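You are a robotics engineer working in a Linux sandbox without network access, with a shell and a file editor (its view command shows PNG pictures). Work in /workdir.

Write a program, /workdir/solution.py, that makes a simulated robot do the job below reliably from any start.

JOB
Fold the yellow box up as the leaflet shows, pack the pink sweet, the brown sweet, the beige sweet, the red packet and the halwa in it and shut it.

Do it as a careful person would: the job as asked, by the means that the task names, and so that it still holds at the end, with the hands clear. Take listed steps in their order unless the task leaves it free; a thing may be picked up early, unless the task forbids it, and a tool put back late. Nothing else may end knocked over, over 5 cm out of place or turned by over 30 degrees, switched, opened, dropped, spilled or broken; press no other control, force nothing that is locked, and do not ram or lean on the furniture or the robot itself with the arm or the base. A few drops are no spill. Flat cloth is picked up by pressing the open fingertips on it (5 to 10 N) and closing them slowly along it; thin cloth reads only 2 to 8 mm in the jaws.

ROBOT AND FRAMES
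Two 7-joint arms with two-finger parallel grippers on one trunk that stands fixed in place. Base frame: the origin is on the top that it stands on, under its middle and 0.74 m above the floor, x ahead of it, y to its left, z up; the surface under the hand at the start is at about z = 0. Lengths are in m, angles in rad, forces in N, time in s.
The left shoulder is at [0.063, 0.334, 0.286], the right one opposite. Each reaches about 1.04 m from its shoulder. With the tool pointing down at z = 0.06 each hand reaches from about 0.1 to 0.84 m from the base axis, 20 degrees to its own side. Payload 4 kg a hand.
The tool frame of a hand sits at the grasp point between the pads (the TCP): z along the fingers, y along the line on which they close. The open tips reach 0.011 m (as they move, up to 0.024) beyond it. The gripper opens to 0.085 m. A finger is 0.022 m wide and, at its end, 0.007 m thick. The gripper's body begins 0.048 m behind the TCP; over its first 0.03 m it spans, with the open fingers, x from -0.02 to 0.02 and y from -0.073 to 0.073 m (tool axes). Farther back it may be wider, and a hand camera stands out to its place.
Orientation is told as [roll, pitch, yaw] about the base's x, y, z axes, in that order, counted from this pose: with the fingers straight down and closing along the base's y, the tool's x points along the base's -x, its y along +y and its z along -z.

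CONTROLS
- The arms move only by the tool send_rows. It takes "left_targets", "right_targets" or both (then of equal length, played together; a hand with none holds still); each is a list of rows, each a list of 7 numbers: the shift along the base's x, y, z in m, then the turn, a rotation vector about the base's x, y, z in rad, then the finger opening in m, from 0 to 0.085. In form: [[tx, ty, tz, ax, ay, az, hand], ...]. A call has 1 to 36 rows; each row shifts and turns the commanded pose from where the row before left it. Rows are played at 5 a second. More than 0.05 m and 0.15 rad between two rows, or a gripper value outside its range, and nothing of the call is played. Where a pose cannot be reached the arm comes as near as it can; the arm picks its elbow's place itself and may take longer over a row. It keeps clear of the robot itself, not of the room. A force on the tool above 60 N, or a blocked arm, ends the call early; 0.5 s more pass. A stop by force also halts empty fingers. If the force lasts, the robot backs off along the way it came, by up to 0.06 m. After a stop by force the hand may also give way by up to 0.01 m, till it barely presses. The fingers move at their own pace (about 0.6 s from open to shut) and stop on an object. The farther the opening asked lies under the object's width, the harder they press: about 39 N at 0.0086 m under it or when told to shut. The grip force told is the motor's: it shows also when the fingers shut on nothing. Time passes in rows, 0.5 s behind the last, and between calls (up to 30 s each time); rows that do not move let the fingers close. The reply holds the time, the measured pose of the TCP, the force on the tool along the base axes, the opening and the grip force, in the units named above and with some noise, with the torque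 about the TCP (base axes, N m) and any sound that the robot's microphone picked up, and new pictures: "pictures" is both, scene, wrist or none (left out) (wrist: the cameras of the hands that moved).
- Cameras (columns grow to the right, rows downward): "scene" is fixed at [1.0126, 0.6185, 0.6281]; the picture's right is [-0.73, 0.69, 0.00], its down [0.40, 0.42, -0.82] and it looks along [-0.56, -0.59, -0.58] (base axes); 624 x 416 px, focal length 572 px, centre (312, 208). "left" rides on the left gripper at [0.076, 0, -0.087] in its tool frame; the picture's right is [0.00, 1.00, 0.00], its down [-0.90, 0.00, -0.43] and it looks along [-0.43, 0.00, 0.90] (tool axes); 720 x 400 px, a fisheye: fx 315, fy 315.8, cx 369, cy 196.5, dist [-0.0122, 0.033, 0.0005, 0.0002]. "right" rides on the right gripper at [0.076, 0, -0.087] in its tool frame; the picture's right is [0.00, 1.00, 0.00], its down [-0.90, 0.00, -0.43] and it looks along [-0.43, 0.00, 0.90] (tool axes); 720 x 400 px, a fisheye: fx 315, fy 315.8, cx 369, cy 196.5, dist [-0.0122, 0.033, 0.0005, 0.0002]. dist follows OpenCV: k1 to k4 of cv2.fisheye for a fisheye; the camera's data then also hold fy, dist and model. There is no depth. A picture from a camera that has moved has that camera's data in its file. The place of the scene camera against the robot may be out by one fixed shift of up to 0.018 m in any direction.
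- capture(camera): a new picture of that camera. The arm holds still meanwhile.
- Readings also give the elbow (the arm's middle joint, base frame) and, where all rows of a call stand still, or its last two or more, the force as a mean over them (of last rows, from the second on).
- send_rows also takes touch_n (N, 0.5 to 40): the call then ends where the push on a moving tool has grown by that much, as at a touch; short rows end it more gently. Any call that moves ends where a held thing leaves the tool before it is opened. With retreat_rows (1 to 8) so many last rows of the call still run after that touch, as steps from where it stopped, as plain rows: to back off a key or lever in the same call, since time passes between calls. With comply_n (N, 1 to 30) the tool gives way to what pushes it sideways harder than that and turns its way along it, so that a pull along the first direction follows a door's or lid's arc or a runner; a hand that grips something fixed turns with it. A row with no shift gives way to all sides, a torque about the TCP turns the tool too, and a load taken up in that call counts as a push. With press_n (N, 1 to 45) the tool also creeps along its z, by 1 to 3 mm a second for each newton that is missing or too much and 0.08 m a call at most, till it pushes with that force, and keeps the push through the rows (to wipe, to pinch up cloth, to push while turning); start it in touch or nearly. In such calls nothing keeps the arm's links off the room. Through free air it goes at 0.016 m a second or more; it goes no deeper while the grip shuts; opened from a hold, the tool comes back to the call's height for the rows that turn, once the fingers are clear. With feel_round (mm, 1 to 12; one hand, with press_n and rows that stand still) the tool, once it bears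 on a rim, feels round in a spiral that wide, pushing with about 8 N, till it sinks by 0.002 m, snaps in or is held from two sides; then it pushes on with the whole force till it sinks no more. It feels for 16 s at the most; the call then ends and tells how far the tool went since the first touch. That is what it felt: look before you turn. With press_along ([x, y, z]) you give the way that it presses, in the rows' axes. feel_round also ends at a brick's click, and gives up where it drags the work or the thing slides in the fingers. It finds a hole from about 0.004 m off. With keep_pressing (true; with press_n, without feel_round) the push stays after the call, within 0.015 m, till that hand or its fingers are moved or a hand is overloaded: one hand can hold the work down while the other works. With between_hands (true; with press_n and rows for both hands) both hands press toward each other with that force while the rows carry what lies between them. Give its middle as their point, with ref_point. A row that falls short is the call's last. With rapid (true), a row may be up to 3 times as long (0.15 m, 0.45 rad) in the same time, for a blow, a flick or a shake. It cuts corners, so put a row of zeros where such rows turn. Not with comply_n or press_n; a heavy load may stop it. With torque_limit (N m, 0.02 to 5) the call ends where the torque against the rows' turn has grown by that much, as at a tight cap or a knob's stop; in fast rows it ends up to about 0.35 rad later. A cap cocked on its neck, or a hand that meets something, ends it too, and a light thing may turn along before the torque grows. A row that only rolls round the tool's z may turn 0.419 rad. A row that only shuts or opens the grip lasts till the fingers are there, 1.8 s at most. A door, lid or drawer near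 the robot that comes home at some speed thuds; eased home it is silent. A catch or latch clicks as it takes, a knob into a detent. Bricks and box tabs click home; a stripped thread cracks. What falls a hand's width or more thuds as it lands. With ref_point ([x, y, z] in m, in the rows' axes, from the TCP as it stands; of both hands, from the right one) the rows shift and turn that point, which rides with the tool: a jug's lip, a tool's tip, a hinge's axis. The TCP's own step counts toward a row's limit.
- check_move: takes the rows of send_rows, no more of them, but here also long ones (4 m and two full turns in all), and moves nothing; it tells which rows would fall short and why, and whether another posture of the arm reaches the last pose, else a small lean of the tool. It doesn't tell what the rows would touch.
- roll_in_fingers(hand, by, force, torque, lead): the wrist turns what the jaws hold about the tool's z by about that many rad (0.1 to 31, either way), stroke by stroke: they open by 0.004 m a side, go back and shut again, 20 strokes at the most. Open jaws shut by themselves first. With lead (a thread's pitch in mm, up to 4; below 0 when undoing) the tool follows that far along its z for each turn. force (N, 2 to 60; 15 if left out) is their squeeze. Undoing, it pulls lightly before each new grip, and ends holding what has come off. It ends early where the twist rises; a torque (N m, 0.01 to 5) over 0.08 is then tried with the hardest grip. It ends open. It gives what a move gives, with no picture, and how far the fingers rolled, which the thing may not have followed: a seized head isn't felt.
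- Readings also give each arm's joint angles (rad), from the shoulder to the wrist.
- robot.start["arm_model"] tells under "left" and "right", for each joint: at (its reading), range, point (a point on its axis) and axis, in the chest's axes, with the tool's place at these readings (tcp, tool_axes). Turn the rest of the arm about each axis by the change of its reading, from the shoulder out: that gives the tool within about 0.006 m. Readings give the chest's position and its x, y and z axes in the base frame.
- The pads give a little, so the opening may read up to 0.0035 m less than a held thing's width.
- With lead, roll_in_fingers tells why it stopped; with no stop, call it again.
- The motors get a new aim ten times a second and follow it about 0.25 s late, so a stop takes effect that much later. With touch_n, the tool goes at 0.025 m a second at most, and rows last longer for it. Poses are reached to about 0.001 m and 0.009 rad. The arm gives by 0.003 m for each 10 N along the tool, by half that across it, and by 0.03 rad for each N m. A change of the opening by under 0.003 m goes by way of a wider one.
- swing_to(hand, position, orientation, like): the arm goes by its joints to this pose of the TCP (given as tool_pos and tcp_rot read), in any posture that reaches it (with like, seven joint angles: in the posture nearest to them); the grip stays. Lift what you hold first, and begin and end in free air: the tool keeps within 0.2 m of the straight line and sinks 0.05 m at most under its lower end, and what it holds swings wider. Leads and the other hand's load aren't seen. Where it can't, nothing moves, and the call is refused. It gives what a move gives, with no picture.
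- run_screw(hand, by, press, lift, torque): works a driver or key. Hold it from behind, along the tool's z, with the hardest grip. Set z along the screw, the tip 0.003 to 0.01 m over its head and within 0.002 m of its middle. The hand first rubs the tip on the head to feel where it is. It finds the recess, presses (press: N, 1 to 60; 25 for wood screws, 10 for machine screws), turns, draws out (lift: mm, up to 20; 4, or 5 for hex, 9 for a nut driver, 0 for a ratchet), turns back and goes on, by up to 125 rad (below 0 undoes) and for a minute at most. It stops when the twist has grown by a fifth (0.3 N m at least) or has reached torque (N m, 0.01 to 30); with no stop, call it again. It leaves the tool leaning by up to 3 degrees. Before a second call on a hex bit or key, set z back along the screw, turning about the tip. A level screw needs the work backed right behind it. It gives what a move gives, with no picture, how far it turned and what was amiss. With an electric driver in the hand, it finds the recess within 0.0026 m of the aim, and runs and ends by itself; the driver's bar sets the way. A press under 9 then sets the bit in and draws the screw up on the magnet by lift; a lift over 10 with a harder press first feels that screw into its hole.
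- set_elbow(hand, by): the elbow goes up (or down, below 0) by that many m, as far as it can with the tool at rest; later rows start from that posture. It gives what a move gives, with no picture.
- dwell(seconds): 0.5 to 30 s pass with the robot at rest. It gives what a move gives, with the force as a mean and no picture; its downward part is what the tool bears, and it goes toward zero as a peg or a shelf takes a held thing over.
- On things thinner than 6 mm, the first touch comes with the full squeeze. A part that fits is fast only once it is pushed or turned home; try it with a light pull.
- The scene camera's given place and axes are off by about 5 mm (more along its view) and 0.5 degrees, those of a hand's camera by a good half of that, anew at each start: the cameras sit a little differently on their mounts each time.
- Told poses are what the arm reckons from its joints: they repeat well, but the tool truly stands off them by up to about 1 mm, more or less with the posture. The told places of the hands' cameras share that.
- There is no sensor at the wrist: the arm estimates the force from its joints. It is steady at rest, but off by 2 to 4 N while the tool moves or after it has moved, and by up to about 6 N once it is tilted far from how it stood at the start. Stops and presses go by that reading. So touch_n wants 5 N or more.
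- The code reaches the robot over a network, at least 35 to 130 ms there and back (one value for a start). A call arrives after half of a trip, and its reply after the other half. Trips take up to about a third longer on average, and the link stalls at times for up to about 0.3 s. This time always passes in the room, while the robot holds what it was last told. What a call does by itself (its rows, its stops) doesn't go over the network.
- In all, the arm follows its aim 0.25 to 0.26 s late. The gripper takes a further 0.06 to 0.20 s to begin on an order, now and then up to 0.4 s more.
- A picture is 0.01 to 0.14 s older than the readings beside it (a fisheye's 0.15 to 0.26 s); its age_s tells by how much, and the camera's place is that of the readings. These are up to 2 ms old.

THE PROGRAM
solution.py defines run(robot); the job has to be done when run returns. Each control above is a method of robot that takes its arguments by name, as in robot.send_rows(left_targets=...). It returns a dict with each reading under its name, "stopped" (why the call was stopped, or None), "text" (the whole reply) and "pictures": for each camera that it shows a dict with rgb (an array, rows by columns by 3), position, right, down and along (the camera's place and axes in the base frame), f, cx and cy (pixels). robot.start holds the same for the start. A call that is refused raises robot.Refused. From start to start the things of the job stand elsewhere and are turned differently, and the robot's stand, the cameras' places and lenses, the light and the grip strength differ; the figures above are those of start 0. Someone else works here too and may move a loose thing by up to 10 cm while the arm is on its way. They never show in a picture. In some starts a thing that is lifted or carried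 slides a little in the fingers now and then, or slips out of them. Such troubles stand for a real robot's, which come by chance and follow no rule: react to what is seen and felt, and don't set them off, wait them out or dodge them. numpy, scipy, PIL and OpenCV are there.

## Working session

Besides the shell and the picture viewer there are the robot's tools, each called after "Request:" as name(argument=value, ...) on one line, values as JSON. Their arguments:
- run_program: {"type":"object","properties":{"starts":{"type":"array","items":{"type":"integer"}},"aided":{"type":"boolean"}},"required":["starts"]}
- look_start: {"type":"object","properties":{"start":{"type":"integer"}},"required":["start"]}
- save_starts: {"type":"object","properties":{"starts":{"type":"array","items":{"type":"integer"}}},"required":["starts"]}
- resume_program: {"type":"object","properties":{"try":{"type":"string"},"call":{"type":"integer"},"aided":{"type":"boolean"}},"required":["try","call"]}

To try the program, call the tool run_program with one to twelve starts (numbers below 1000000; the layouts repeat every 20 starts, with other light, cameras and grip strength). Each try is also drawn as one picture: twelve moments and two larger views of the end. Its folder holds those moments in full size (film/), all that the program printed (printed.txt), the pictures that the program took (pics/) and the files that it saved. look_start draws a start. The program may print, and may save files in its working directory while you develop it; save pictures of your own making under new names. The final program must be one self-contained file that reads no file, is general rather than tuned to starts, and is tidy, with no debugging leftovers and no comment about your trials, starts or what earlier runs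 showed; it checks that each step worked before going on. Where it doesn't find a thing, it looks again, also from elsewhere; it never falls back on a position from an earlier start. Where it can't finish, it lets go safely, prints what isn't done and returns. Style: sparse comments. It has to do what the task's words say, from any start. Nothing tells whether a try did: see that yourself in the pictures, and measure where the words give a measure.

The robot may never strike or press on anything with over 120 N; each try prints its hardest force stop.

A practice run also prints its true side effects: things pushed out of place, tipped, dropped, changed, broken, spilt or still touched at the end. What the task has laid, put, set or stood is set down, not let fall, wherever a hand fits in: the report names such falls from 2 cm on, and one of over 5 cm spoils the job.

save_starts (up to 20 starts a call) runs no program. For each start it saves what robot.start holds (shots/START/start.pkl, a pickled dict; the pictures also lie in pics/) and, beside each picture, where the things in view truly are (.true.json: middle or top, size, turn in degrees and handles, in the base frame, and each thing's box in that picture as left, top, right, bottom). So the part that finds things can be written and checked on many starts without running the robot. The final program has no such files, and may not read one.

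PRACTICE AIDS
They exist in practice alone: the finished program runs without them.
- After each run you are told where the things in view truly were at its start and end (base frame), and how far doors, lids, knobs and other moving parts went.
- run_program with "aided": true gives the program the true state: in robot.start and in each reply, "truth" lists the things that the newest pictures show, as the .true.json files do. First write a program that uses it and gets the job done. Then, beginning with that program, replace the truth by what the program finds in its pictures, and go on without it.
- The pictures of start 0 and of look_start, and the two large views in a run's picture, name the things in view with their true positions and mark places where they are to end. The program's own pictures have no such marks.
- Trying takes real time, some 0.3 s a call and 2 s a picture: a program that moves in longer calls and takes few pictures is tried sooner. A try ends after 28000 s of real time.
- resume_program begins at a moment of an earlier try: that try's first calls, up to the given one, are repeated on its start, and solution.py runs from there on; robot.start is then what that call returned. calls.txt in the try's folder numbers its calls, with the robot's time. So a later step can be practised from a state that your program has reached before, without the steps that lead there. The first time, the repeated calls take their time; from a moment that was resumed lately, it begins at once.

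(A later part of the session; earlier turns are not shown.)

View /workdir/v/end.png

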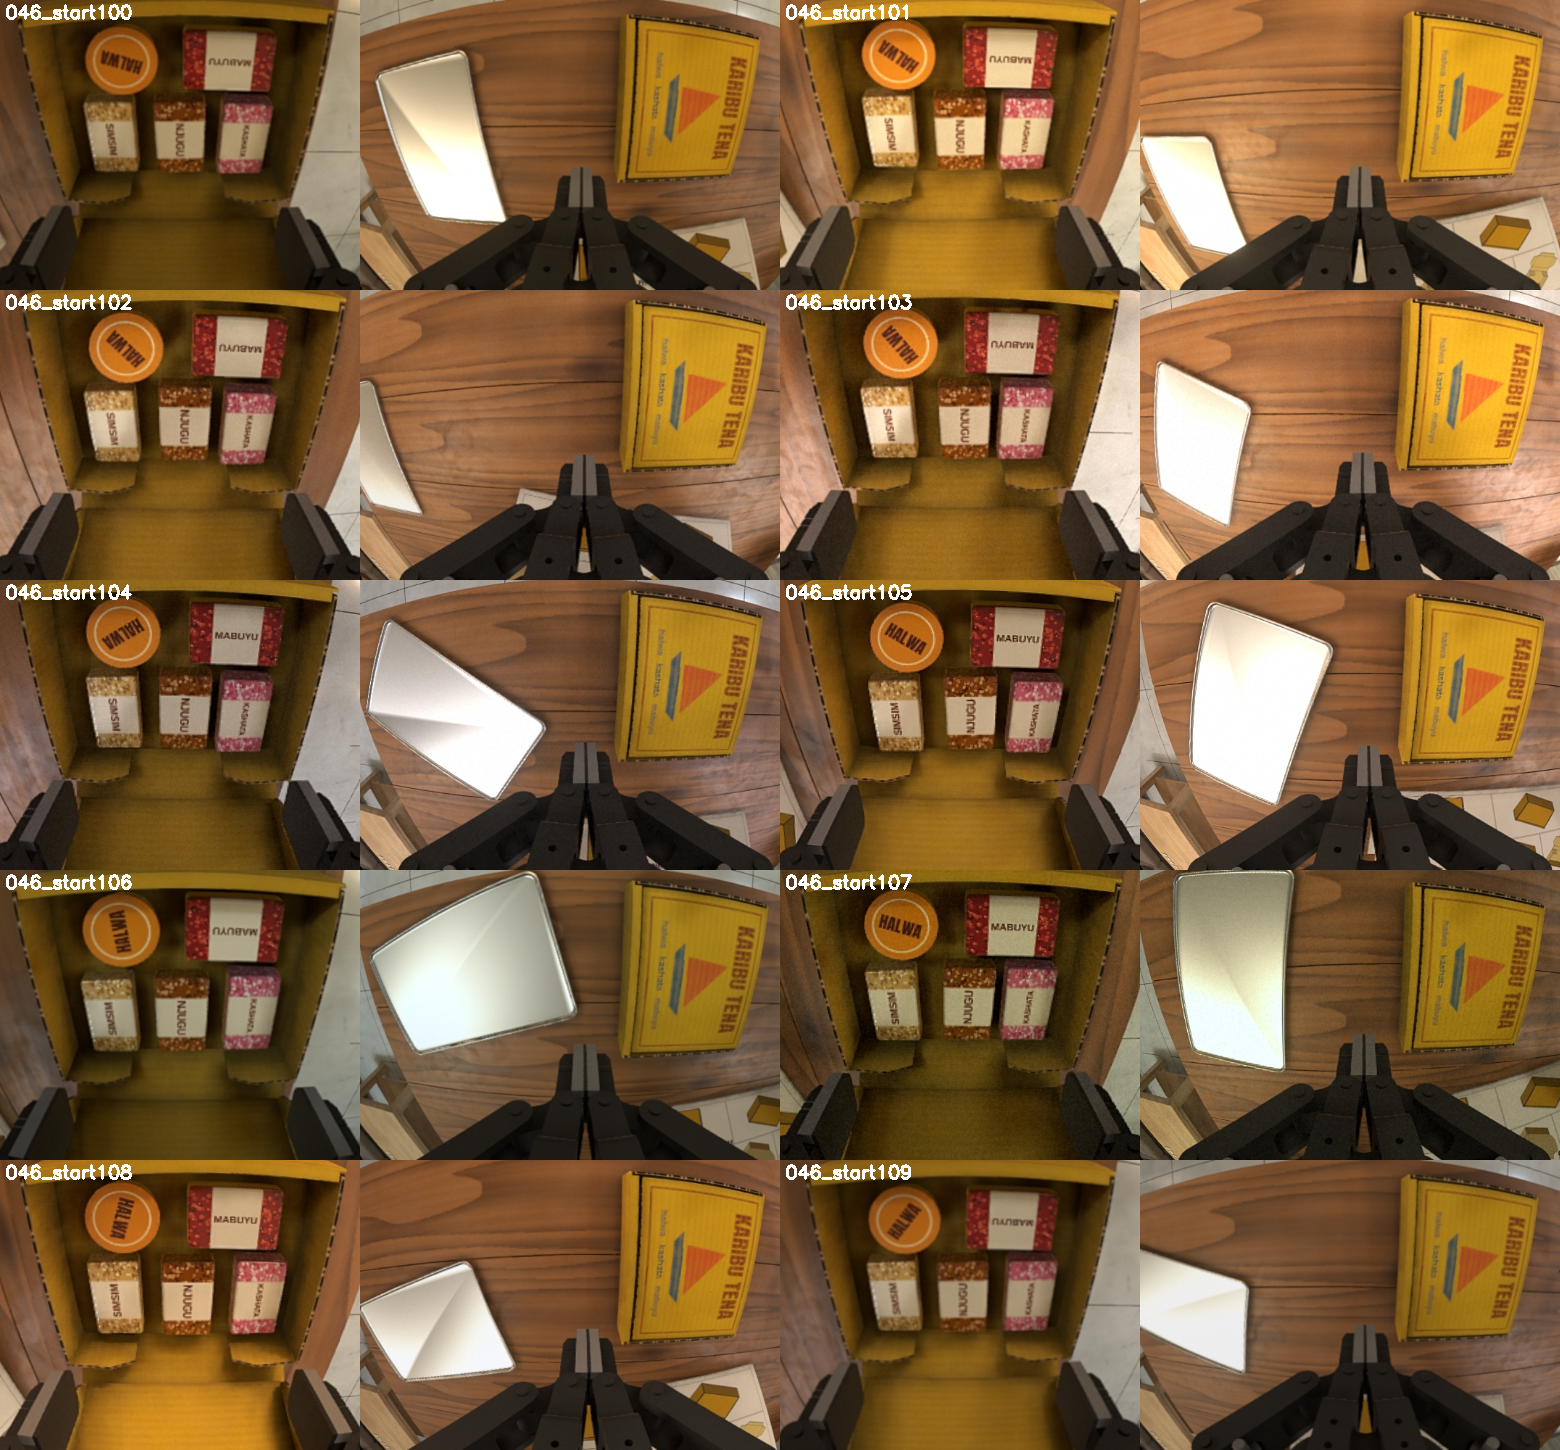

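Request:
run_program(starts=[110,111,112,113,114,115,116,117,118,119], aided=false)

```text
start 110: the program ran to its end; ended at 633 s after 267 calls; force stops 0; side effects: none; picture: runs/047_start110/film.png
truly, at the start (base frame, m): yellow box middle [0.576, -0.124, 0.002], turned -167.0 degrees; sweet middle [0.374, 0.31, 0.014], turned -25.0 degrees; yellow box inside top [0.577, -0.125, 0.003], turned -167.0 degrees; sweet middle [0.459, 0.269, 0.014], turned -25.0 degrees; sweet middle [0.545, 0.229, 0.013], turned -25.0 degrees; red packet middle [0.467, 0.175, 0.014], turned -25.0 degrees; halwa middle [0.377, 0.218, 0.015], turned -115.0 degrees; yellow box right front ear middle [0.435, -0.046, 0.002], turned to -0.0 degrees (shut 90.0, open 0.0); sweet box leaflet middle [0.276, -0.16, 0.133], turned 94.0 degrees; yellow box right side middle [0.459, -0.151, 0.002], turned to 0.0 degrees (shut 90.0, open 0.0); yellow box front wall middle [0.553, -0.021, 0.002], turned to -0.0 degrees (shut 90.0, open 0.0); yellow box wall top middle [0.547, 0.006, 0.002], turned to -0.0 degrees (shut 90.0, open 0.0); yellow box inner wall middle [0.541, 0.032, 0.002], turned to 0.0 degrees (shut 90.0, open 0.0); yellow box right back ear middle [0.482, -0.253, 0.002], turned to 0.0 degrees (shut 90.0, open 0.0); sweet tray middle [0.439, 0.232, 0.005], turned -115.0 degrees; yellow box back wall middle [0.6, -0.227, 0.002], turned to -0.0 degrees (shut 90.0, open 0.0)
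truly, at the end (base frame, m): yellow box inside top [0.576, -0.045, 0.003], turned -179.0 degrees; yellow box wall top middle [0.576, 0.035, 0.05], turned to 84.1 degrees (shut 90.0, open 0.0); yellow box front wall middle [0.576, 0.038, 0.026], turned to 89.4 degrees (shut 90.0, open 0.0); yellow box inner wall middle [0.576, 0.031, 0.027], turned to 95.0 degrees (shut 90.0, open 0.0); yellow box lid flap middle [0.576, 0.027, 0.027], turned to 86.1 degrees (shut 90.0, open 0.0); yellow box lid middle [0.576, -0.051, 0.048], turned to 93.6 degrees (shut 90.0, open 0.0); yellow box back wall middle [0.577, -0.126, 0.026], turned to 87.5 degrees (shut 90.0, open 0.0); yellow box left back ear middle [0.647, -0.121, 0.026], turned to 89.4 degrees (shut 90.0, open 0.0); yellow box right side middle [0.48, -0.044, 0.026], turned to 89.4 degrees (shut 90.0, open 0.0); yellow box left lid wing middle [0.666, -0.047, 0.03], turned to 96.8 degrees (shut 90.0, open 0.0); yellow box left side middle [0.673, -0.043, 0.026], turned to 89.4 degrees (shut 90.0, open 0.0); sweet tray middle [0.439, 0.232, 0.005], turned -115.0 degrees; sweet box leaflet middle [0.276, -0.16, 0.133], turned 94.0 degrees
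truly, parts that move: yellow box right front ear turns from 90 (shut) to 0 (open) degrees: -0 at the start, -50.9 to 147.4 on the way, 89.6 at the end; yellow box right side turns from 90 (shut) to 0 (open) degrees: 0 at the start, 0 to 152.5 on the way, 89.4 at the end; yellow box front wall turns from 90 (shut) to 0 (open) degrees: -0 at the start, -0.3 to 91.2 on the way, 89.4 at the end; yellow box wall top turns from 90 (shut) to 0 (open) degrees: -0 at the start, -0 to 90.3 on the way, 84.1 at the end; yellow box inner wall turns from 90 (shut) to 0 (open) degrees: 0 at the start, -0.2 to 144 on the way, 95 at the end; yellow box right back ear turns from 90 (shut) to 0 (open) degrees: 0 at the start, -50.9 to 140.1 on the way, 89.4 at the end; yellow box back wall turns from 90 (shut) to 0 (open) degrees: -0 at the start, -0.1 to 90.5 on the way, 87.5 at the end; yellow box right lid wing turns from 90 (shut) to 0 (open) degrees: 0 at the start, 0 to 166.8 on the way, 98.1 at the end
The box is folded, packed and shut.

start 111: the program ran to its end; ended at 693 s after 299 calls; force stops 0; side effects: none; picture: runs/047_start111/film.png
truly, at the start (base frame, m): yellow box middle [0.6, 0.009, 0.002], turned 149.0 degrees; sweet middle [0.296, 0.451, 0.014], turned -13.0 degrees; yellow box inside top [0.599, 0.007, 0.003], turned 149.0 degrees; sweet middle [0.389, 0.429, 0.014], turned -13.0 degrees; sweet middle [0.481, 0.408, 0.013], turned -13.0 degrees; red packet middle [0.416, 0.339, 0.014], turned -13.0 degrees; halwa middle [0.318, 0.361, 0.015], turned -103.0 degrees; sweet box leaflet middle [0.263, -0.007, 0.133], turned 78.0 degrees; yellow box right back ear middle [0.442, -0.018, 0.002], turned to 0.0 degrees (shut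 90.0, open 0.0); yellow box right side middle [0.497, 0.072, 0.002], turned to 0.0 degrees (shut 90.0, open 0.0); yellow box right lid wing middle [0.396, -0.112, 0.002], turned to 0.0 degrees (shut 90.0, open 0.0); yellow box right front ear middle [0.553, 0.163, 0.002], turned to -0.0 degrees (shut 90.0, open 0.0); yellow box back wall middle [0.545, -0.082, 0.002], turned to -0.0 degrees (shut 90.0, open 0.0); sweet tray middle [0.376, 0.389, 0.005], turned -103.0 degrees; yellow box lid middle [0.492, -0.167, 0.002], turned to 0.0 degrees (shut 90.0, open 0.0); yellow box front wall middle [0.655, 0.099, 0.002], turned to -0.0 degrees (shut 90.0, open 0.0)
truly, at the end (base frame, m): yellow box inside top [0.577, -0.041, 0.003], turned -179.0 degrees; yellow box wall top middle [0.576, 0.039, 0.05], turned to 83.8 degrees (shut 90.0, open 0.0); yellow box front wall middle [0.576, 0.042, 0.026], turned to 89.5 degrees (shut 90.0, open 0.0); yellow box inner wall middle [0.576, 0.036, 0.027], turned to 95.9 degrees (shut 90.0, open 0.0); yellow box lid flap middle [0.576, 0.031, 0.027], turned to 85.3 degrees (shut 90.0, open 0.0); yellow box back wall middle [0.578, -0.122, 0.026], turned to 87.5 degrees (shut 90.0, open 0.0); yellow box lid middle [0.577, -0.046, 0.048], turned to 93.8 degrees (shut 90.0, open 0.0); yellow box left back ear middle [0.647, -0.117, 0.026], turned to 89.4 degrees (shut 90.0, open 0.0); yellow box right lid wing middle [0.486, -0.045, 0.029], turned to 94.1 degrees (shut 90.0, open 0.0); yellow box right side middle [0.48, -0.04, 0.026], turned to 89.4 degrees (shut 90.0, open 0.0); yellow box left lid wing middle [0.667, -0.043, 0.029], turned to 95.8 degrees (shut 90.0, open 0.0); yellow box left side middle [0.673, -0.038, 0.026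], turned to 89.4 degrees (shut 90.0, open 0.0); sweet box leaflet middle [0.263, -0.007, 0.133], turned 78.0 degrees; sweet tray middle [0.376, 0.389, 0.005], turned -103.0 degrees
truly, parts that move: yellow box right back ear turns from 90 (shut) to 0 (open) degrees: 0 at the start, -65.9 to 143.5 on the way, 89.4 at the end; yellow box right side turns from 90 (shut) to 0 (open) degrees: 0 at the start, 0 to 157 on the way, 89.4 at the end; yellow box right lid wing turns from 90 (shut) to 0 (open) degrees: 0 at the start, 0 to 161.5 on the way, 94.1 at the end; yellow box right front ear turns from 90 (shut) to 0 (open) degrees: -0 at the start, -65.9 to 141.7 on the way, 89.6 at the end; yellow box back wall turns from 90 (shut) to 0 (open) degrees: -0 at the start, -0.3 to 90.5 on the way, 87.5 at the end; yellow box lid turns from 90 (shut) to 0 (open) degrees: 0 at the start, -0.1 to 93.8 on the way, 93.8 at the end; yellow box front wall turns from 90 (shut) to 0 (open) degrees: -0 at the start, -0.3 to 90.6 on the way, 89.5 at the end; yellow box left lid wing turns from 90 (shut) to 0 (open) degrees: 0 at the start, 0 to 164.7 on the way, 95.8 at the end
The box is folded, packed and shut.

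start 112: the program ran to its end; ended at 684 s after 283 calls; force stops 0; side effects: none; picture: runs/047_start112/film.png
truly, at the start (base frame, m): yellow box middle [0.612, 0.002, 0.002], turned -171.0 degrees; sweet middle [0.491, 0.262, 0.014], turned 130.0 degrees; yellow box inside top [0.612, 0.001, 0.003], turned -171.0 degrees; sweet middle [0.43, 0.335, 0.014], turned 130.0 degrees; sweet middle [0.369, 0.408, 0.013], turned 130.0 degrees; red packet middle [0.463, 0.424, 0.014], turned 130.0 degrees; halwa middle [0.527, 0.347, 0.015], turned 40.0 degrees; sweet box leaflet middle [0.25, -0.098, 0.133], turned 98.0 degrees; yellow box right side middle [0.493, -0.016, 0.002], turned to 0.0 degrees (shut 90.0, open 0.0); yellow box right front ear middle [0.476, 0.09, 0.002], turned to -0.0 degrees (shut 90.0, open 0.0); yellow box right back ear middle [0.509, -0.12, 0.002], turned to 0.0 degrees (shut 90.0, open 0.0); sweet tray middle [0.464, 0.36, 0.005], turned 40.0 degrees; yellow box front wall middle [0.596, 0.107, 0.002], turned to -0.0 degrees (shut 90.0, open 0.0); yellow box wall top middle [0.592, 0.134, 0.002], turned to -0.0 degrees (shut 90.0, open 0.0); yellow box inner wall middle [0.588, 0.16, 0.002], turned to -0.0 degrees (shut 90.0, open 0.0); yellow box back wall middle [0.628, -0.102, 0.002], turned to -0.0 degrees (shut 90.0, open 0.0)
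truly, at the end (base frame, m): yellow box inside top [0.578, -0.046, 0.003], turned 180.0 degrees; yellow box wall top middle [0.578, 0.034, 0.05], turned to 83.1 degrees (shut 90.0, open 0.0); yellow box front wall middle [0.578, 0.038, 0.026], turned to 89.5 degrees (shut 90.0, open 0.0); yellow box inner wall middle [0.578, 0.031, 0.027], turned to 96.3 degrees (shut 90.0, open 0.0); yellow box lid flap middle [0.578, 0.026, 0.026], turned to 85.5 degrees (shut 90.0, open 0.0); yellow box back wall middle [0.578, -0.127, 0.026], turned to 87.5 degrees (shut 90.0, open 0.0); yellow box lid middle [0.578, -0.051, 0.048], turned to 93.9 degrees (shut 90.0, open 0.0); yellow box left back ear middle [0.648, -0.123, 0.026], turned to 89.4 degrees (shut 90.0, open 0.0); yellow box right side middle [0.482, -0.044, 0.026], turned to 89.5 degrees (shut 90.0, open 0.0); yellow box left lid wing middle [0.668, -0.049, 0.029], turned to 98.3 degrees (shut 90.0, open 0.0); yellow box left side middle [0.675, -0.044, 0.026], turned to 89.5 degrees (shut 90.0, open 0.0); sweet tray middle [0.464, 0.36, 0.005], turned 40.0 degrees; sweet box leaflet middle [0.25, -0.098, 0.133], turned 98.0 degrees
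truly, parts that move: yellow box right side turns from 90 (shut) to 0 (open) degrees: 0 at the start, 0 to 156.2 on the way, 89.5 at the end; yellow box right front ear turns from 90 (shut) to 0 (open) degrees: -0 at the start, -63.3 to 148 on the way, 89.6 at the end; yellow box right back ear turns from 90 (shut) to 0 (open) degrees: 0 at the start, -63.3 to 147.5 on the way, 89.4 at the end; yellow box front wall turns from 90 (shut) to 0 (open) degrees: -0 at the start, -0.3 to 90.7 on the way, 89.5 at the end; yellow box wall top turns from 90 (shut) to 0 (open) degrees: -0 at the start, -0 to 90.1 on the way, 83.1 at the end; yellow box inner wall turns from 90 (shut) to 0 (open) degrees: -0 at the start, -0.3 to 145.3 on the way, 96.3 at the end; yellow box back wall turns from 90 (shut) to 0 (open) degrees: -0 at the start, -0.3 to 90.5 on the way, 87.5 at the end; yellow box right lid wing turns from 90 (shut) to 0 (open) degrees: 0 at the start, 0 to 161.8 on the way, 94.6 at the end
The box is folded, packed and shut.

start 113: the program ran to its end; ended at 644 s after 272 calls; force stops 0; side effects: none; picture: runs/047_start113/film.png
truly, at the start (base frame, m): yellow box middle [0.564, 0.013, 0.002], turned 152.0 degrees; sweet middle [0.621, 0.271, 0.014], turned -179.0 degrees; yellow box inside top [0.563, 0.011, 0.003], turned 152.0 degrees; sweet middle [0.526, 0.27, 0.014], turned -179.0 degrees; sweet middle [0.431, 0.269, 0.013], turned -179.0 degrees; red packet middle [0.478, 0.351, 0.014], turned -179.0 degrees; halwa middle [0.578, 0.353, 0.015], turned 91.0 degrees; yellow box right back ear middle [0.408, -0.023, 0.002], turned to 0.0 degrees (shut 90.0, open 0.0); yellow box back wall middle [0.514, -0.08, 0.002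], turned to -0.0 degrees (shut 90.0, open 0.0); sweet box leaflet middle [0.248, -0.042, 0.133], turned 75.0 degrees; yellow box right side middle [0.458, 0.07, 0.002], turned to 0.0 degrees (shut 90.0, open 0.0); yellow box right lid wing middle [0.367, -0.119, 0.002], turned to 0.0 degrees (shut 90.0, open 0.0); yellow box lid middle [0.466, -0.169, 0.002], turned to 0.0 degrees (shut 90.0, open 0.0); yellow box left back ear middle [0.62, -0.137, 0.002], turned to 0.0 degrees (shut 90.0, open 0.0); yellow box right front ear middle [0.509, 0.165, 0.002], turned to -0.0 degrees (shut 90.0, open 0.0); yellow box front wall middle [0.614, 0.106, 0.002], turned to -0.0 degrees (shut 90.0, open 0.0)
truly, at the end (base frame, m): yellow box inside top [0.578, -0.048, 0.003], turned -180.0 degrees; yellow box wall top middle [0.577, 0.032, 0.05], turned to 85.0 degrees (shut 90.0, open 0.0); yellow box front wall middle [0.577, 0.036, 0.026], turned to 89.4 degrees (shut 90.0, open 0.0); yellow box inner wall middle [0.577, 0.029, 0.027], turned to 94.2 degrees (shut 90.0, open 0.0); yellow box lid flap middle [0.577, 0.024, 0.027], turned to 86.8 degrees (shut 90.0, open 0.0); yellow box lid middle [0.578, -0.053, 0.048], turned to 92.8 degrees (shut 90.0, open 0.0); yellow box back wall middle [0.578, -0.129, 0.026], turned to 88.1 degrees (shut 90.0, open 0.0); yellow box left back ear middle [0.648, -0.124, 0.026], turned to 89.4 degrees (shut 90.0, open 0.0); yellow box right lid wing middle [0.488, -0.051, 0.03], turned to 95.4 degrees (shut 90.0, open 0.0); yellow box right side middle [0.481, -0.047, 0.026], turned to 89.3 degrees (shut 90.0, open 0.0); yellow box left lid wing middle [0.668, -0.049, 0.03], turned to 97.0 degrees (shut 90.0, open 0.0); yellow box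 left side middle [0.675, -0.046, 0.026], turned to 89.3 degrees (shut 90.0, open 0.0); sweet tray middle [0.528, 0.312, 0.005], turned 91.0 degrees; sweet box leaflet middle [0.248, -0.042, 0.133], turned 75.0 degrees
truly, parts that move: yellow box right back ear turns from 90 (shut) to 0 (open) degrees: 0 at the start, -63.1 to 144.3 on the way, 89.4 at the end; yellow box back wall turns from 90 (shut) to 0 (open) degrees: -0 at the start, -0.1 to 90.5 on the way, 88.1 at the end; yellow box right side turns from 90 (shut) to 0 (open) degrees: 0 at the start, 0 to 156.1 on the way, 89.3 at the end; yellow box right lid wing turns from 90 (shut) to 0 (open) degrees: 0 at the start, 0 to 163 on the way, 95.4 at the end; yellow box lid turns from 90 (shut) to 0 (open) degrees: 0 at the start, -0.1 to 92.8 on the way, 92.8 at the end; yellow box left back ear turns from 90 (shut) to 0 (open) degrees: 0 at the start, -65.4 to 147.4 on the way, 89.4 at the end; yellow box right front ear turns from 90 (shut) to 0 (open) degrees: -0 at the start, -63.2 to 143.3 on the way, 89.6 at the end; yellow box front wall turns from 90 (shut) to 0 (open) degrees: -0 at the start, -0.3 to 91.5 on the way, 89.4 at the end
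The box is folded, packed and shut.

start 114: the program ran to its end; ended at 655 s after 275 calls; force stops 0; side effects: none; picture: runs/047_start114/film.png
truly, at the start (base frame, m): yellow box middle [0.546, 0.046, 0.002], turned 168.0 degrees; sweet middle [0.539, 0.415, 0.014], turned 173.0 degrees; yellow box inside top [0.545, 0.045, 0.003], turned 168.0 degrees; sweet middle [0.445, 0.428, 0.014], turned 173.0 degrees; sweet middle [0.351, 0.44, 0.013], turned 173.0 degrees; red packet middle [0.409, 0.515, 0.014], turned 173.0 degrees; halwa middle [0.508, 0.502, 0.015], turned 83.0 degrees; sweet tray middle [0.453, 0.469, 0.005], turned 83.0 degrees; sweet box leaflet middle [0.196, -0.029, 0.133], turned 80.0 degrees; yellow box right side middle [0.427, 0.071, 0.002], turned to 0.0 degrees (shut 90.0, open 0.0); yellow box right back ear middle [0.406, -0.032, 0.002], turned to 0.0 degrees (shut 90.0, open 0.0); yellow box right front ear middle [0.449, 0.176, 0.002], turned to -0.0 degrees (shut 90.0, open 0.0); yellow box back wall middle [0.524, -0.057, 0.002], turned to -0.0 degrees (shut 90.0, open 0.0); yellow box right lid wing middle [0.395, -0.136, 0.002], turned to 0.0 degrees (shut 90.0, open 0.0); yellow box front wall middle [0.567, 0.15, 0.002], turned to -0.0 degrees (shut 90.0, open 0.0); yellow box wall top middle [0.573, 0.177, 0.002], turned to -0.0 degrees (shut 90.0, open 0.0)
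truly, at the end (base frame, m): yellow box inside top [0.575, -0.051, 0.003], turned -180.0 degrees; yellow box wall top middle [0.575, 0.029, 0.05], turned to 83.6 degrees (shut 90.0, open 0.0); yellow box front wall middle [0.575, 0.033, 0.026], turned to 89.5 degrees (shut 90.0, open 0.0); yellow box inner wall middle [0.575, 0.026, 0.027], turned to 96.2 degrees (shut 90.0, open 0.0); yellow box lid flap middle [0.575, 0.021, 0.025], turned to 84.6 degrees (shut 90.0, open 0.0); yellow box back wall middle [0.576, -0.132, 0.026], turned to 87.5 degrees (shut 90.0, open 0.0); yellow box lid middle [0.575, -0.056, 0.047], turned to 94.3 degrees (shut 90.0, open 0.0); yellow box left back ear middle [0.645, -0.127, 0.026], turned to 89.5 degrees (shut 90.0, open 0.0); yellow box right side middle [0.478, -0.05, 0.026], turned to 89.5 degrees (shut 90.0, open 0.0); yellow box left lid wing middle [0.665, -0.053, 0.029], turned to 96.8 degrees (shut 90.0, open 0.0); yellow box left side middle [0.672, -0.049, 0.026], turned to 89.5 degrees (shut 90.0, open 0.0); sweet box leaflet middle [0.196, -0.029, 0.133], turned 80.0 degrees
truly, parts that move: yellow box right side turns from 90 (shut) to 0 (open) degrees: 0 at the start, 0 to 155.9 on the way, 89.5 at the end; yellow box right back ear turns from 90 (shut) to 0 (open) degrees: 0 at the start, -62.5 to 142.3 on the way, 89.5 at the end; yellow box right front ear turns from 90 (shut) to 0 (open) degrees: -0 at the start, -62.6 to 141.5 on the way, 89.6 at the end; yellow box back wall turns from 90 (shut) to 0 (open) degrees: -0 at the start, -0.6 to 90.5 on the way, 87.5 at the end; yellow box right lid wing turns from 90 (shut) to 0 (open) degrees: 0 at the start, 0 to 164.1 on the way, 95.6 at the end; yellow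 box front wall turns from 90 (shut) to 0 (open) degrees: -0 at the start, -0.3 to 90.6 on the way, 89.5 at the end; yellow box wall top turns from 90 (shut) to 0 (open) degrees: -0 at the start, -0 to 91.1 on the way, 83.6 at the end; yellow box lid turns from 90 (shut) to 0 (open) degrees: 0 at the start, -0.2 to 94.3 on the way, 94.3 at the end
The box is folded, packed and shut.

start 115: the program ran to its end; ended at 654 s after 266 calls; force stops 0; side effects: none; picture: runs/047_start115/film.png
truly, at the start (base frame, m): yellow box middle [0.582, -0.095, 0.002], turned -164.0 degrees; sweet middle [0.449, 0.192, 0.014], turned 82.0 degrees; yellow box inside top [0.583, -0.097, 0.003], turned -164.0 degrees; sweet middle [0.462, 0.286, 0.014], turned 82.0 degrees; sweet middle [0.476, 0.38, 0.013], turned 82.0 degrees; red packet middle [0.55, 0.321, 0.014], turned 82.0 degrees; halwa middle [0.536, 0.222, 0.015], turned -8.0 degrees; sweet tray middle [0.503, 0.277, 0.005], turned -8.0 degrees; sweet box leaflet middle [0.275, -0.198, 0.133], turned 88.0 degrees; yellow box right front ear middle [0.436, -0.026, 0.002], turned to -0.0 degrees (shut 90.0, open 0.0); yellow box right side middle [0.466, -0.129, 0.002], turned to 0.0 degrees (shut 90.0, open 0.0); yellow box wall top middle [0.545, 0.033, 0.002], turned to -0.0 degrees (shut 90.0, open 0.0); yellow box front wall middle [0.552, 0.007, 0.002], turned to -0.0 degrees (shut 90.0, open 0.0); yellow box inner wall middle [0.537, 0.059, 0.002], turned to 0.0 degrees (shut 90.0, open 0.0); yellow box right back ear middle [0.496, -0.23, 0.002], turned to 0.0 degrees (shut 90.0, open 0.0); yellow box back wall middle [0.612, -0.196, 0.002], turned to -0.0 degrees (shut 90.0,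 open 0.0)
truly, at the end (base frame, m): yellow box inside top [0.579, -0.049, 0.003], turned -179.0 degrees; yellow box wall top middle [0.579, 0.031, 0.05], turned to 84.8 degrees (shut 90.0, open 0.0); yellow box front wall middle [0.579, 0.034, 0.026], turned to 89.4 degrees (shut 90.0, open 0.0); yellow box inner wall middle [0.579, 0.027, 0.027], turned to 94.4 degrees (shut 90.0, open 0.0); yellow box lid flap middle [0.579, 0.023, 0.027], turned to 86.2 degrees (shut 90.0, open 0.0); yellow box lid middle [0.579, -0.054, 0.048], turned to 93.5 degrees (shut 90.0, open 0.0); yellow box back wall middle [0.58, -0.13, 0.026], turned to 87.4 degrees (shut 90.0, open 0.0); yellow box left back ear middle [0.65, -0.125, 0.026], turned to 89.4 degrees (shut 90.0, open 0.0); yellow box right side middle [0.483, -0.048, 0.026], turned to 89.4 degrees (shut 90.0, open 0.0); yellow box left lid wing middle [0.669, -0.051, 0.03], turned to 97.9 degrees (shut 90.0, open 0.0); yellow box left side middle [0.676, -0.046, 0.026], turned to 89.4 degrees (shut 90.0, open 0.0); sweet tray middle [0.503, 0.277, 0.005], turned -8.0 degrees; sweet box leaflet middle [0.275, -0.198, 0.133], turned 88.0 degrees
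truly, parts that move: yellow box right front ear turns from 90 (shut) to 0 (open) degrees: -0 at the start, -54 to 146.3 on the way, 89.6 at the end; yellow box right side turns from 90 (shut) to 0 (open) degrees: 0 at the start, 0 to 153.4 on the way, 89.4 at the end; yellow box wall top turns from 90 (shut) to 0 (open) degrees: -0 at the start, -0.5 to 90.8 on the way, 84.8 at the end; yellow box front wall turns from 90 (shut) to 0 (open) degrees: -0 at the start, -0.3 to 91.3 on the way, 89.4 at the end; yellow box inner wall turns from 90 (shut) to 0 (open) degrees: 0 at the start, 0 to 145.3 on the way, 94.4 at the end; yellow box right back ear turns from 90 (shut) to 0 (open) degrees: 0 at the start, -54 to 143.6 on the way, 89.4 at the end; yellow box back wall turns from 90 (shut) to 0 (open) degrees: -0 at the start, -0.5 to 90.5 on the way, 87.4 at the end; yellow box right lid wing turns from 90 (shut) to 0 (open) degrees: 0 at the start, 0 to 163.7 on the way, 95.6 at the end
The box is folded, packed and shut.

start 116: the program ran to its end; ended at 829 s after 341 calls; force stops 0; side effects: none; picture: runs/047_start116/film.png
truly, at the start (base frame, m): yellow box middle [0.567, -0.145, 0.002], turned -153.0 degrees; sweet middle [0.357, 0.188, 0.014], turned 91.0 degrees; yellow box inside top [0.568, -0.147, 0.003], turned -153.0 degrees; sweet middle [0.355, 0.283, 0.014], turned 91.0 degrees; sweet middle [0.352, 0.378, 0.013], turned 91.0 degrees; red packet middle [0.436, 0.331, 0.014], turned 91.0 degrees; halwa middle [0.438, 0.231, 0.015], turned 1.0 degrees; yellow box wall top middle [0.508, -0.026, 0.002], turned to -0.0 degrees (shut 90.0, open 0.0); yellow box front wall middle [0.52, -0.051, 0.002], turned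 to -0.0 degrees (shut 90.0, open 0.0); yellow box right front ear middle [0.411, -0.103, 0.002], turned to -0.0 degrees (shut 90.0, open 0.0); yellow box inner wall middle [0.496, -0.002, 0.002], turned to -0.0 degrees (shut 90.0, open 0.0); sweet box leaflet middle [0.274, -0.142, 0.133], turned 99.0 degrees; yellow box right side middle [0.459, -0.199, 0.002], turned to 0.0 degrees (shut 90.0, open 0.0); yellow box left front ear middle [0.627, 0.005, 0.002], turned to -0.0 degrees (shut 90.0, open 0.0); yellow box left side middle [0.675, -0.091, 0.002], turned to 0.0 degrees (shut 90.0, open 0.0); sweet tray middle [0.397, 0.281, 0.005], turned 1.0 degrees
truly, at the end (base frame, m): yellow box middle [0.577, -0.085, 0.002], turned -179.0 degrees; sweet middle [0.634, -0.119, 0.013], turned -90.0 degrees; yellow box inside top [0.577, -0.087, 0.003], turned -179.0 degrees; sweet middle [0.581, -0.118, 0.013], turned 90.0 degrees; sweet middle [0.524, -0.119, 0.012], turned 91.0 degrees; red packet middle [0.616, -0.05, 0.013], turned -179.0 degrees; halwa middle [0.538, -0.049, 0.014], turned 87.0 degrees; yellow box lid flap middle [0.578, -0.171, 0.206], turned to 21.7 degrees (shut 90.0, open 0.0); yellow box lid middle [0.578, -0.19, 0.113], turned to 49.9 degrees (shut 90.0, open 0.0); yellow box right lid wing middle [0.487, -0.172, 0.114], turned to 93.2 degrees (shut 90.0, open 0.0); yellow box left lid wing middle [0.668, -0.17, 0.114], turned to 94.9 degrees (shut 90.0, open 0.0); yellow box wall top middle [0.575, -0.006, 0.05], turned to 81.5 degrees (shut 90.0, open 0.0); yellow box front wall middle [0.575, -0.003, 0.026], turned to 89.5 degrees (shut 90.0, open 0.0); yellow box inner wall middle [0.576, -0.01, 0.027], turned to 97.6 degrees (shut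 90.0, open 0.0); yellow box back wall middle [0.578, -0.183, 0.019], turned to 47.3 degrees (shut 90.0, open 0.0); yellow box right back ear middle [0.508, -0.166, 0.026], turned to 85.9 degrees (shut 90.0, open 0.0)
truly, parts that move: yellow box wall top turns from 90 (shut) to 0 (open) degrees: -0 at the start, -0 to 90.8 on the way, 81.5 at the end; yellow box front wall turns from 90 (shut) to 0 (open) degrees: -0 at the start, -0.3 to 91.3 on the way, 89.5 at the end; yellow box right front ear turns from 90 (shut) to 0 (open) degrees: -0 at the start, -60.6 to 144.2 on the way, 89.6 at the end; yellow box inner wall turns from 90 (shut) to 0 (open) degrees: -0 at the start, -0.5 to 146.2 on the way, 97.6 at the end; yellow box right side turns from 90 (shut) to 0 (open) degrees: 0 at the start, 0 to 155.3 on the way, 89 at the end; yellow box left front ear turns from 90 (shut) to 0 (open) degrees: -0 at the start, -65.6 to 144.3 on the way, 89.6 at the end; yellow box left side turns from 90 (shut) to 0 (open) degrees: 0 at the start, 0 to 157 on the way, 89.2 at the end; yellow box right back ear turns from 90 (shut) to 0 (open) degrees: 0 at the start, -60.6 to 141.6 on the way, 85.9 at the end
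Stopped: the lid does not stay shut. Not done: shutting the lid

start 117: the program ran to its end; ended at 670 s after 277 calls; force stops 0; side effects: none; picture: runs/047_start117/film.png
truly, at the start (base frame, m): yellow box middle [0.597, -0.001, 0.002], turned 173.0 degrees; sweet middle [0.47, 0.512, 0.014], turned -27.0 degrees; yellow box inside top [0.597, -0.003, 0.003], turned 173.0 degrees; sweet middle [0.555, 0.469, 0.014], turned -27.0 degrees; sweet middle [0.64, 0.426, 0.013], turned -27.0 degrees; red packet middle [0.56, 0.375, 0.014], turned -27.0 degrees; halwa middle [0.471, 0.419, 0.015], turned -117.0 degrees; sweet box leaflet middle [0.263, 0.019, 0.133], turned 86.0 degrees; sweet tray middle [0.533, 0.433, 0.005], turned -117.0 degrees; yellow box right side middle [0.478, 0.014, 0.002], turned to 0.0 degrees (shut 90.0, open 0.0); yellow box right back ear middle [0.465, -0.091, 0.002], turned to 0.0 degrees (shut 90.0, open 0.0); yellow box right front ear middle [0.491, 0.12, 0.002], turned to -0.0 degrees (shut 90.0, open 0.0); yellow box right lid wing middle [0.462, -0.195, 0.002], turned to 0.0 degrees (shut 90.0, open 0.0); yellow box front wall middle [0.61, 0.104, 0.002], turned to -0.0 degrees (shut 90.0, open 0.0); yellow box back wall middle [0.584, -0.106, 0.002], turned to -0.0 degrees (shut 90.0, open 0.0); yellow box wall top middle [0.614, 0.131, 0.002], turned to -0.0 degrees (shut 90.0, open 0.0)
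truly, at the end (base frame, m): yellow box inside top [0.578, -0.049, 0.003], turned 180.0 degrees; yellow box wall top middle [0.578, 0.031, 0.05], turned to 84.2 degrees (shut 90.0, open 0.0); yellow box front wall middle [0.578, 0.035, 0.026], turned to 89.4 degrees (shut 90.0, open 0.0); yellow box lid flap middle [0.578, 0.023, 0.029], turned to 86.8 degrees (shut 90.0, open 0.0); yellow box inner wall middle [0.578, 0.027, 0.027], turned to 94.9 degrees (shut 90.0, open 0.0); yellow box lid middle [0.578, -0.054, 0.049], turned to 92.9 degrees (shut 90.0, open 0.0); yellow box back wall middle [0.578, -0.13, 0.026], turned to 87.6 degrees (shut 90.0, open 0.0); yellow box left back ear middle [0.648, -0.126, 0.026], turned to 89.4 degrees (shut 90.0, open 0.0); yellow box right side middle [0.481, -0.047, 0.026], turned to 89.3 degrees (shut 90.0, open 0.0); yellow box left lid wing middle [0.668, -0.051, 0.031], turned to 97.6 degrees (shut 90.0, open 0.0); yellow box left side middle [0.675, -0.047, 0.026], turned to 89.3 degrees (shut 90.0, open 0.0); sweet box leaflet middle [0.263, 0.019, 0.133], turned 86.0 degrees; sweet tray middle [0.533, 0.433, 0.005], turned -117.0 degrees
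truly, parts that move: yellow box right side turns from 90 (shut) to 0 (open) degrees: 0 at the start, 0 to 154.4 on the way, 89.3 at the end; yellow box right back ear turns from 90 (shut) to 0 (open) degrees: 0 at the start, -57.7 to 142.3 on the way, 89.4 at the end; yellow box right front ear turns from 90 (shut) to 0 (open) degrees: -0 at the start, -57.7 to 145.6 on the way, 89.6 at the end; yellow box right lid wing turns from 90 (shut) to 0 (open) degrees: 0 at the start, 0 to 164.4 on the way, 96.7 at the end; yellow box front wall turns from 90 (shut) to 0 (open) degrees: -0 at the start, -0.3 to 90.7 on the way, 89.4 at the end; yellow box back wall turns from 90 (shut) to 0 (open) degrees: -0 at the start, -0.3 to 90.5 on the way, 87.6 at the end; yellow box wall top turns from 90 (shut) to 0 (open) degrees: -0 at the start, -0 to 90.4 on the way, 84.2 at the end; yellow box lid turns from 90 (shut) to 0 (open) degrees: 0 at the start, -0.2 to 92.9 on the way, 92.9 at the end
The box is folded, packed and shut.

start 118: the program ran to its end; ended at 655 s after 274 calls; force stops 0; side effects: none; picture: runs/047_start118/film.png
truly, at the start (base frame, m): yellow box middle [0.568, -0.037, 0.002], turned -157.0 degrees; sweet middle [0.434, 0.412, 0.014], turned -60.0 degrees; yellow box inside top [0.568, -0.038, 0.003], turned -157.0 degrees; sweet middle [0.482, 0.33, 0.014], turned -60.0 degrees; sweet middle [0.53, 0.248, 0.013], turned -60.0 degrees; red packet middle [0.435, 0.248, 0.014], turned -60.0 degrees; halwa middle [0.384, 0.334, 0.015], turned -150.0 degrees; sweet box leaflet middle [0.284, -0.15, 0.133], turned 98.0 degrees; yellow box right front ear middle [0.414, 0.014, 0.002], turned to -0.0 degrees (shut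 90.0, open 0.0); sweet tray middle [0.444, 0.311, 0.005], turned -150.0 degrees; yellow box right side middle [0.457, -0.084, 0.002], turned to 0.0 degrees (shut 90.0, open 0.0); yellow box front wall middle [0.526, 0.06, 0.002], turned to -0.0 degrees (shut 90.0, open 0.0); yellow box wall top middle [0.515, 0.085, 0.002], turned to -0.0 degrees (shut 90.0, open 0.0); yellow box inner wall middle [0.504, 0.11, 0.002], turned to -0.0 degrees (shut 90.0, open 0.0); yellow box right back ear middle [0.498, -0.181, 0.002], turned to 0.0 degrees (shut 90.0, open 0.0); yellow box back wall middle [0.609, -0.134, 0.002], turned to -0.0 degrees (shut 90.0, open 0.0)
truly, at the end (base frame, m): yellow box inside top [0.575, -0.05, 0.003], turned -180.0 degrees; yellow box wall top middle [0.575, 0.031, 0.05], turned to 83.3 degrees (shut 90.0, open 0.0); yellow box front wall middle [0.575, 0.034, 0.026], turned to 89.4 degrees (shut 90.0, open 0.0); yellow box inner wall middle [0.575, 0.027, 0.027], turned to 95.8 degrees (shut 90.0, open 0.0); yellow box lid flap middle [0.575, 0.022, 0.027], turned to 85.9 degrees (shut 90.0, open 0.0); yellow box back wall middle [0.576, -0.131, 0.026], turned to 87.5 degrees (shut 90.0, open 0.0); yellow box lid middle [0.575, -0.055, 0.048], turned to 93.8 degrees (shut 90.0, open 0.0); yellow box left back ear middle [0.645, -0.126, 0.026], turned to 89.4 degrees (shut 90.0, open 0.0); yellow box right side middle [0.479, -0.048, 0.026], turned to 89.4 degrees (shut 90.0, open 0.0); yellow box left lid wing middle [0.665, -0.052, 0.029], turned to 97.5 degrees (shut 90.0, open 0.0); yellow box left side middle [0.672, -0.048, 0.026], turned to 89.4 degrees (shut 90.0, open 0.0); sweet box leaflet middle [0.284, -0.15, 0.133], turned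 98.0 degrees; sweet tray middle [0.444, 0.311, 0.005], turned -150.0 degrees
truly, parts that move: yellow box right front ear turns from 90 (shut) to 0 (open) degrees: -0 at the start, -63.6 to 145.2 on the way, 89.6 at the end; yellow box right side turns from 90 (shut) to 0 (open) degrees: 0 at the start, 0 to 156.2 on the way, 89.4 at the end; yellow box front wall turns from 90 (shut) to 0 (open) degrees: -0 at the start, -0.3 to 90.7 on the way, 89.4 at the end; yellow box wall top turns from 90 (shut) to 0 (open) degrees: -0 at the start, -0 to 90.2 on the way, 83.3 at the end; yellow box inner wall turns from 90 (shut) to 0 (open) degrees: -0 at the start, -0.5 to 147 on the way, 95.8 at the end; yellow box right back ear turns from 90 (shut) to 0 (open) degrees: 0 at the start, -63.6 to 143.7 on the way, 89.5 at the end; yellow box back wall turns from 90 (shut) to 0 (open) degrees: -0 at the start, -0.3 to 90.5 on the way, 87.5 at the end; yellow box right lid wing turns from 90 (shut) to 0 (open) degrees: 0 at the start, 0 to 165 on the way, 96.2 at the end
The box is folded, packed and shut.

start 119: the program ran to its end; ended at 646 s after 266 calls; force stops 0; side effects: none; picture: runs/047_start119/film.png
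truly, at the start (base frame, m): yellow box middle [0.608, -0.094, 0.002], turned 174.0 degrees; sweet middle [0.351, 0.197, 0.014], turned 72.0 degrees; yellow box inside top [0.608, -0.095, 0.003], turned 174.0 degrees; sweet middle [0.38, 0.287, 0.014], turned 72.0 degrees; sweet middle [0.41, 0.377, 0.013], turned 72.0 degrees; red packet middle [0.473, 0.306, 0.014], turned 72.0 degrees; halwa middle [0.442, 0.211, 0.015], turned -18.0 degrees; yellow box right side middle [0.488, -0.081, 0.002], turned to 0.0 degrees (shut 90.0, open 0.0); sweet box leaflet middle [0.263, -0.184, 0.133], turned 99.0 degrees; yellow box right front ear middle [0.5, 0.026, 0.002], turned to -0.0 degrees (shut 90.0, open 0.0); yellow box right back ear middle [0.477, -0.185, 0.002], turned to 0.0 degrees (shut 90.0, open 0.0); yellow box front wall middle [0.62, 0.011, 0.002], turned to -0.0 degrees (shut 90.0, open 0.0); yellow box wall top middle [0.623, 0.039, 0.002], turned to -0.0 degrees (shut 90.0, open 0.0); yellow box back wall middle [0.597, -0.199, 0.002], turned to -0.0 degrees (shut 90.0, open 0.0); sweet tray middle [0.419, 0.271, 0.005], turned -18.0 degrees; yellow box inner wall middle [0.626, 0.065, 0.002], turned to 0.0 degrees (shut 90.0, open 0.0)
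truly, at the end (base frame, m): yellow box inside top [0.576, -0.047, 0.003], turned -179.0 degrees; yellow box wall top middle [0.575, 0.033, 0.05], turned to 84.4 degrees (shut 90.0, open 0.0); yellow box front wall middle [0.575, 0.037, 0.026], turned to 89.4 degrees (shut 90.0, open 0.0); yellow box inner wall middle [0.576, 0.03, 0.027], turned to 94.7 degrees (shut 90.0, open 0.0); yellow box lid flap middle [0.576, 0.025, 0.025], turned to 86.3 degrees (shut 90.0, open 0.0); yellow box lid middle [0.576, -0.052, 0.047], turned to 93.5 degrees (shut 90.0, open 0.0); yellow box back wall middle [0.577, -0.128, 0.026], turned to 88.2 degrees (shut 90.0, open 0.0); yellow box left back ear middle [0.647, -0.123, 0.026], turned to 89.5 degrees (shut 90.0, open 0.0); yellow box right side middle [0.48, -0.046, 0.026], turned to 89.5 degrees (shut 90.0, open 0.0); yellow box left lid wing middle [0.666, -0.048, 0.029], turned to 96.8 degrees (shut 90.0, open 0.0); yellow box left side middle [0.673, -0.044, 0.026], turned to 89.5 degrees (shut 90.0, open 0.0); sweet tray middle [0.419, 0.271, 0.005], turned -18.0 degrees; sweet box leaflet middle [0.263, -0.184, 0.133], turned 99.0 degrees
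truly, parts that move: yellow box right side turns from 90 (shut) to 0 (open) degrees: 0 at the start, 0 to 157.7 on the way, 89.5 at the end; yellow box right front ear turns from 90 (shut) to 0 (open) degrees: -0 at the start, -68.5 to 146.2 on the way, 89.6 at the end; yellow box right back ear turns from 90 (shut) to 0 (open) degrees: 0 at the start, -68.4 to 143.6 on the way, 89.5 at the end; yellow box front wall turns from 90 (shut) to 0 (open) degrees: -0 at the start, -0.3 to 90.9 on the way, 89.4 at the end; yellow box wall top turns from 90 (shut) to 0 (open) degrees: -0 at the start, -0 to 90.4 on the way, 84.4 at the end; yellow box back wall turns from 90 (shut) to 0 (open) degrees: -0 at the start, -0.1 to 90.5 on the way, 88.2 at the end; yellow box inner wall turns from 90 (shut) to 0 (open) degrees: 0 at the start, -0.6 to 145.1 on the way, 94.7 at the end; yellow box right lid wing turns from 90 (shut) to 0 (open) degrees: 0 at the start, 0 to 162.8 on the way, 94.9 at the end
The box is folded, packed and shut.
```

```bash
cd /workdir && cp solution.py old/v045/final_solution.py; ls runs/047_start116/pics/*.png | tail -16 | xargs -n1 basename | tr '\n' ' '; tail -100 runs/047_start116/calls.txt | tr '\n' ';' | sed 's/ s send_rows//g; s/ s capture/C/g' | cut -c1-1500
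python3 - <<'E'
import glob,cv2,numpy as np
P=sorted(glob.glob('/workdir/runs/047_start116/pics/*_left.png'))[-10:]
T=[]
for p in P:
    a=cv2.imread(p)[0:330,150:650].copy(); cv2.putText(a,p[-12:-4],(5,18),0,0.6,(255,255,255),2); T.append(a)
T+= [T[0]*0]*2
cv2.imwrite('/workdir/v/a.png',np.vstack([np.hstack(T[i:i+3]) for i in range(0,12,3)]))
E
```

```text
283_left.png 288_left.png 290_left.png 292_left.png 297_left.png 302_left.png 305_left.png 307_left.png 314_left.png 327_left.png 335_left.png 347_left.png 355_left.png 370_left.png 377_left.png 390_left.png 242 606.8;243 606.9C;244 610.5;245 610.6C;246 611.8;247 612.0C;248 612.9;249 614.5;250 615.7;251 619.2;252 619.3C;253 620.3;254 623.5;255 625.1;256 626.5;257 626.6C;258 628.5;259 628.6C;260 633.0;261 633.1C;262 639.2;263 640.4;264 644.2;265 645.6;266 647.7;267 651.3;268 651.4C;269 654.8;270 659.3;271 661.1;272 662.9;273 665.2;274 666.3;275 668.6;276 671.2 s dwell;277 674.2;278 679.8 s dwell;279 681.3;280 681.4C;281 687.5;282 688.7;283 692.3;284 693.7;285 695.7;286 699.3;287 699.5C;288 702.7;289 707.3;290 708.6;291 710.5;292 712.9;293 714.6;294 716.5;295 719.1 s dwell;296 722.1;297 727.7 s dwell;298 729.2;299 729.4C;300 735.6;301 736.8;302 740.4;303 741.9;304 743.9;305 747.5;306 747.6C;307 750.9;308 752.9;309 753.9;310 757.2;311 758.9;312 760.9;313 763.2;314 764.2;315 766.0;316 768.6 s dwell;317 771.6;318 777.3 s dwell;319 778.7;320 778.8C;321 785.1;322 786.3;323 789.9;324 791.6;325 793.6;326 797.2;327 797.3C;328 800.5;329 803.4;330 804.6;331 806.6;332 808.9;333 810.0;334 811.8;335 814.4 s dwell;336 817.5;337 823.1 s dwell;338 824.6;339 824.7C;340 827.4;341 829.3;
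```

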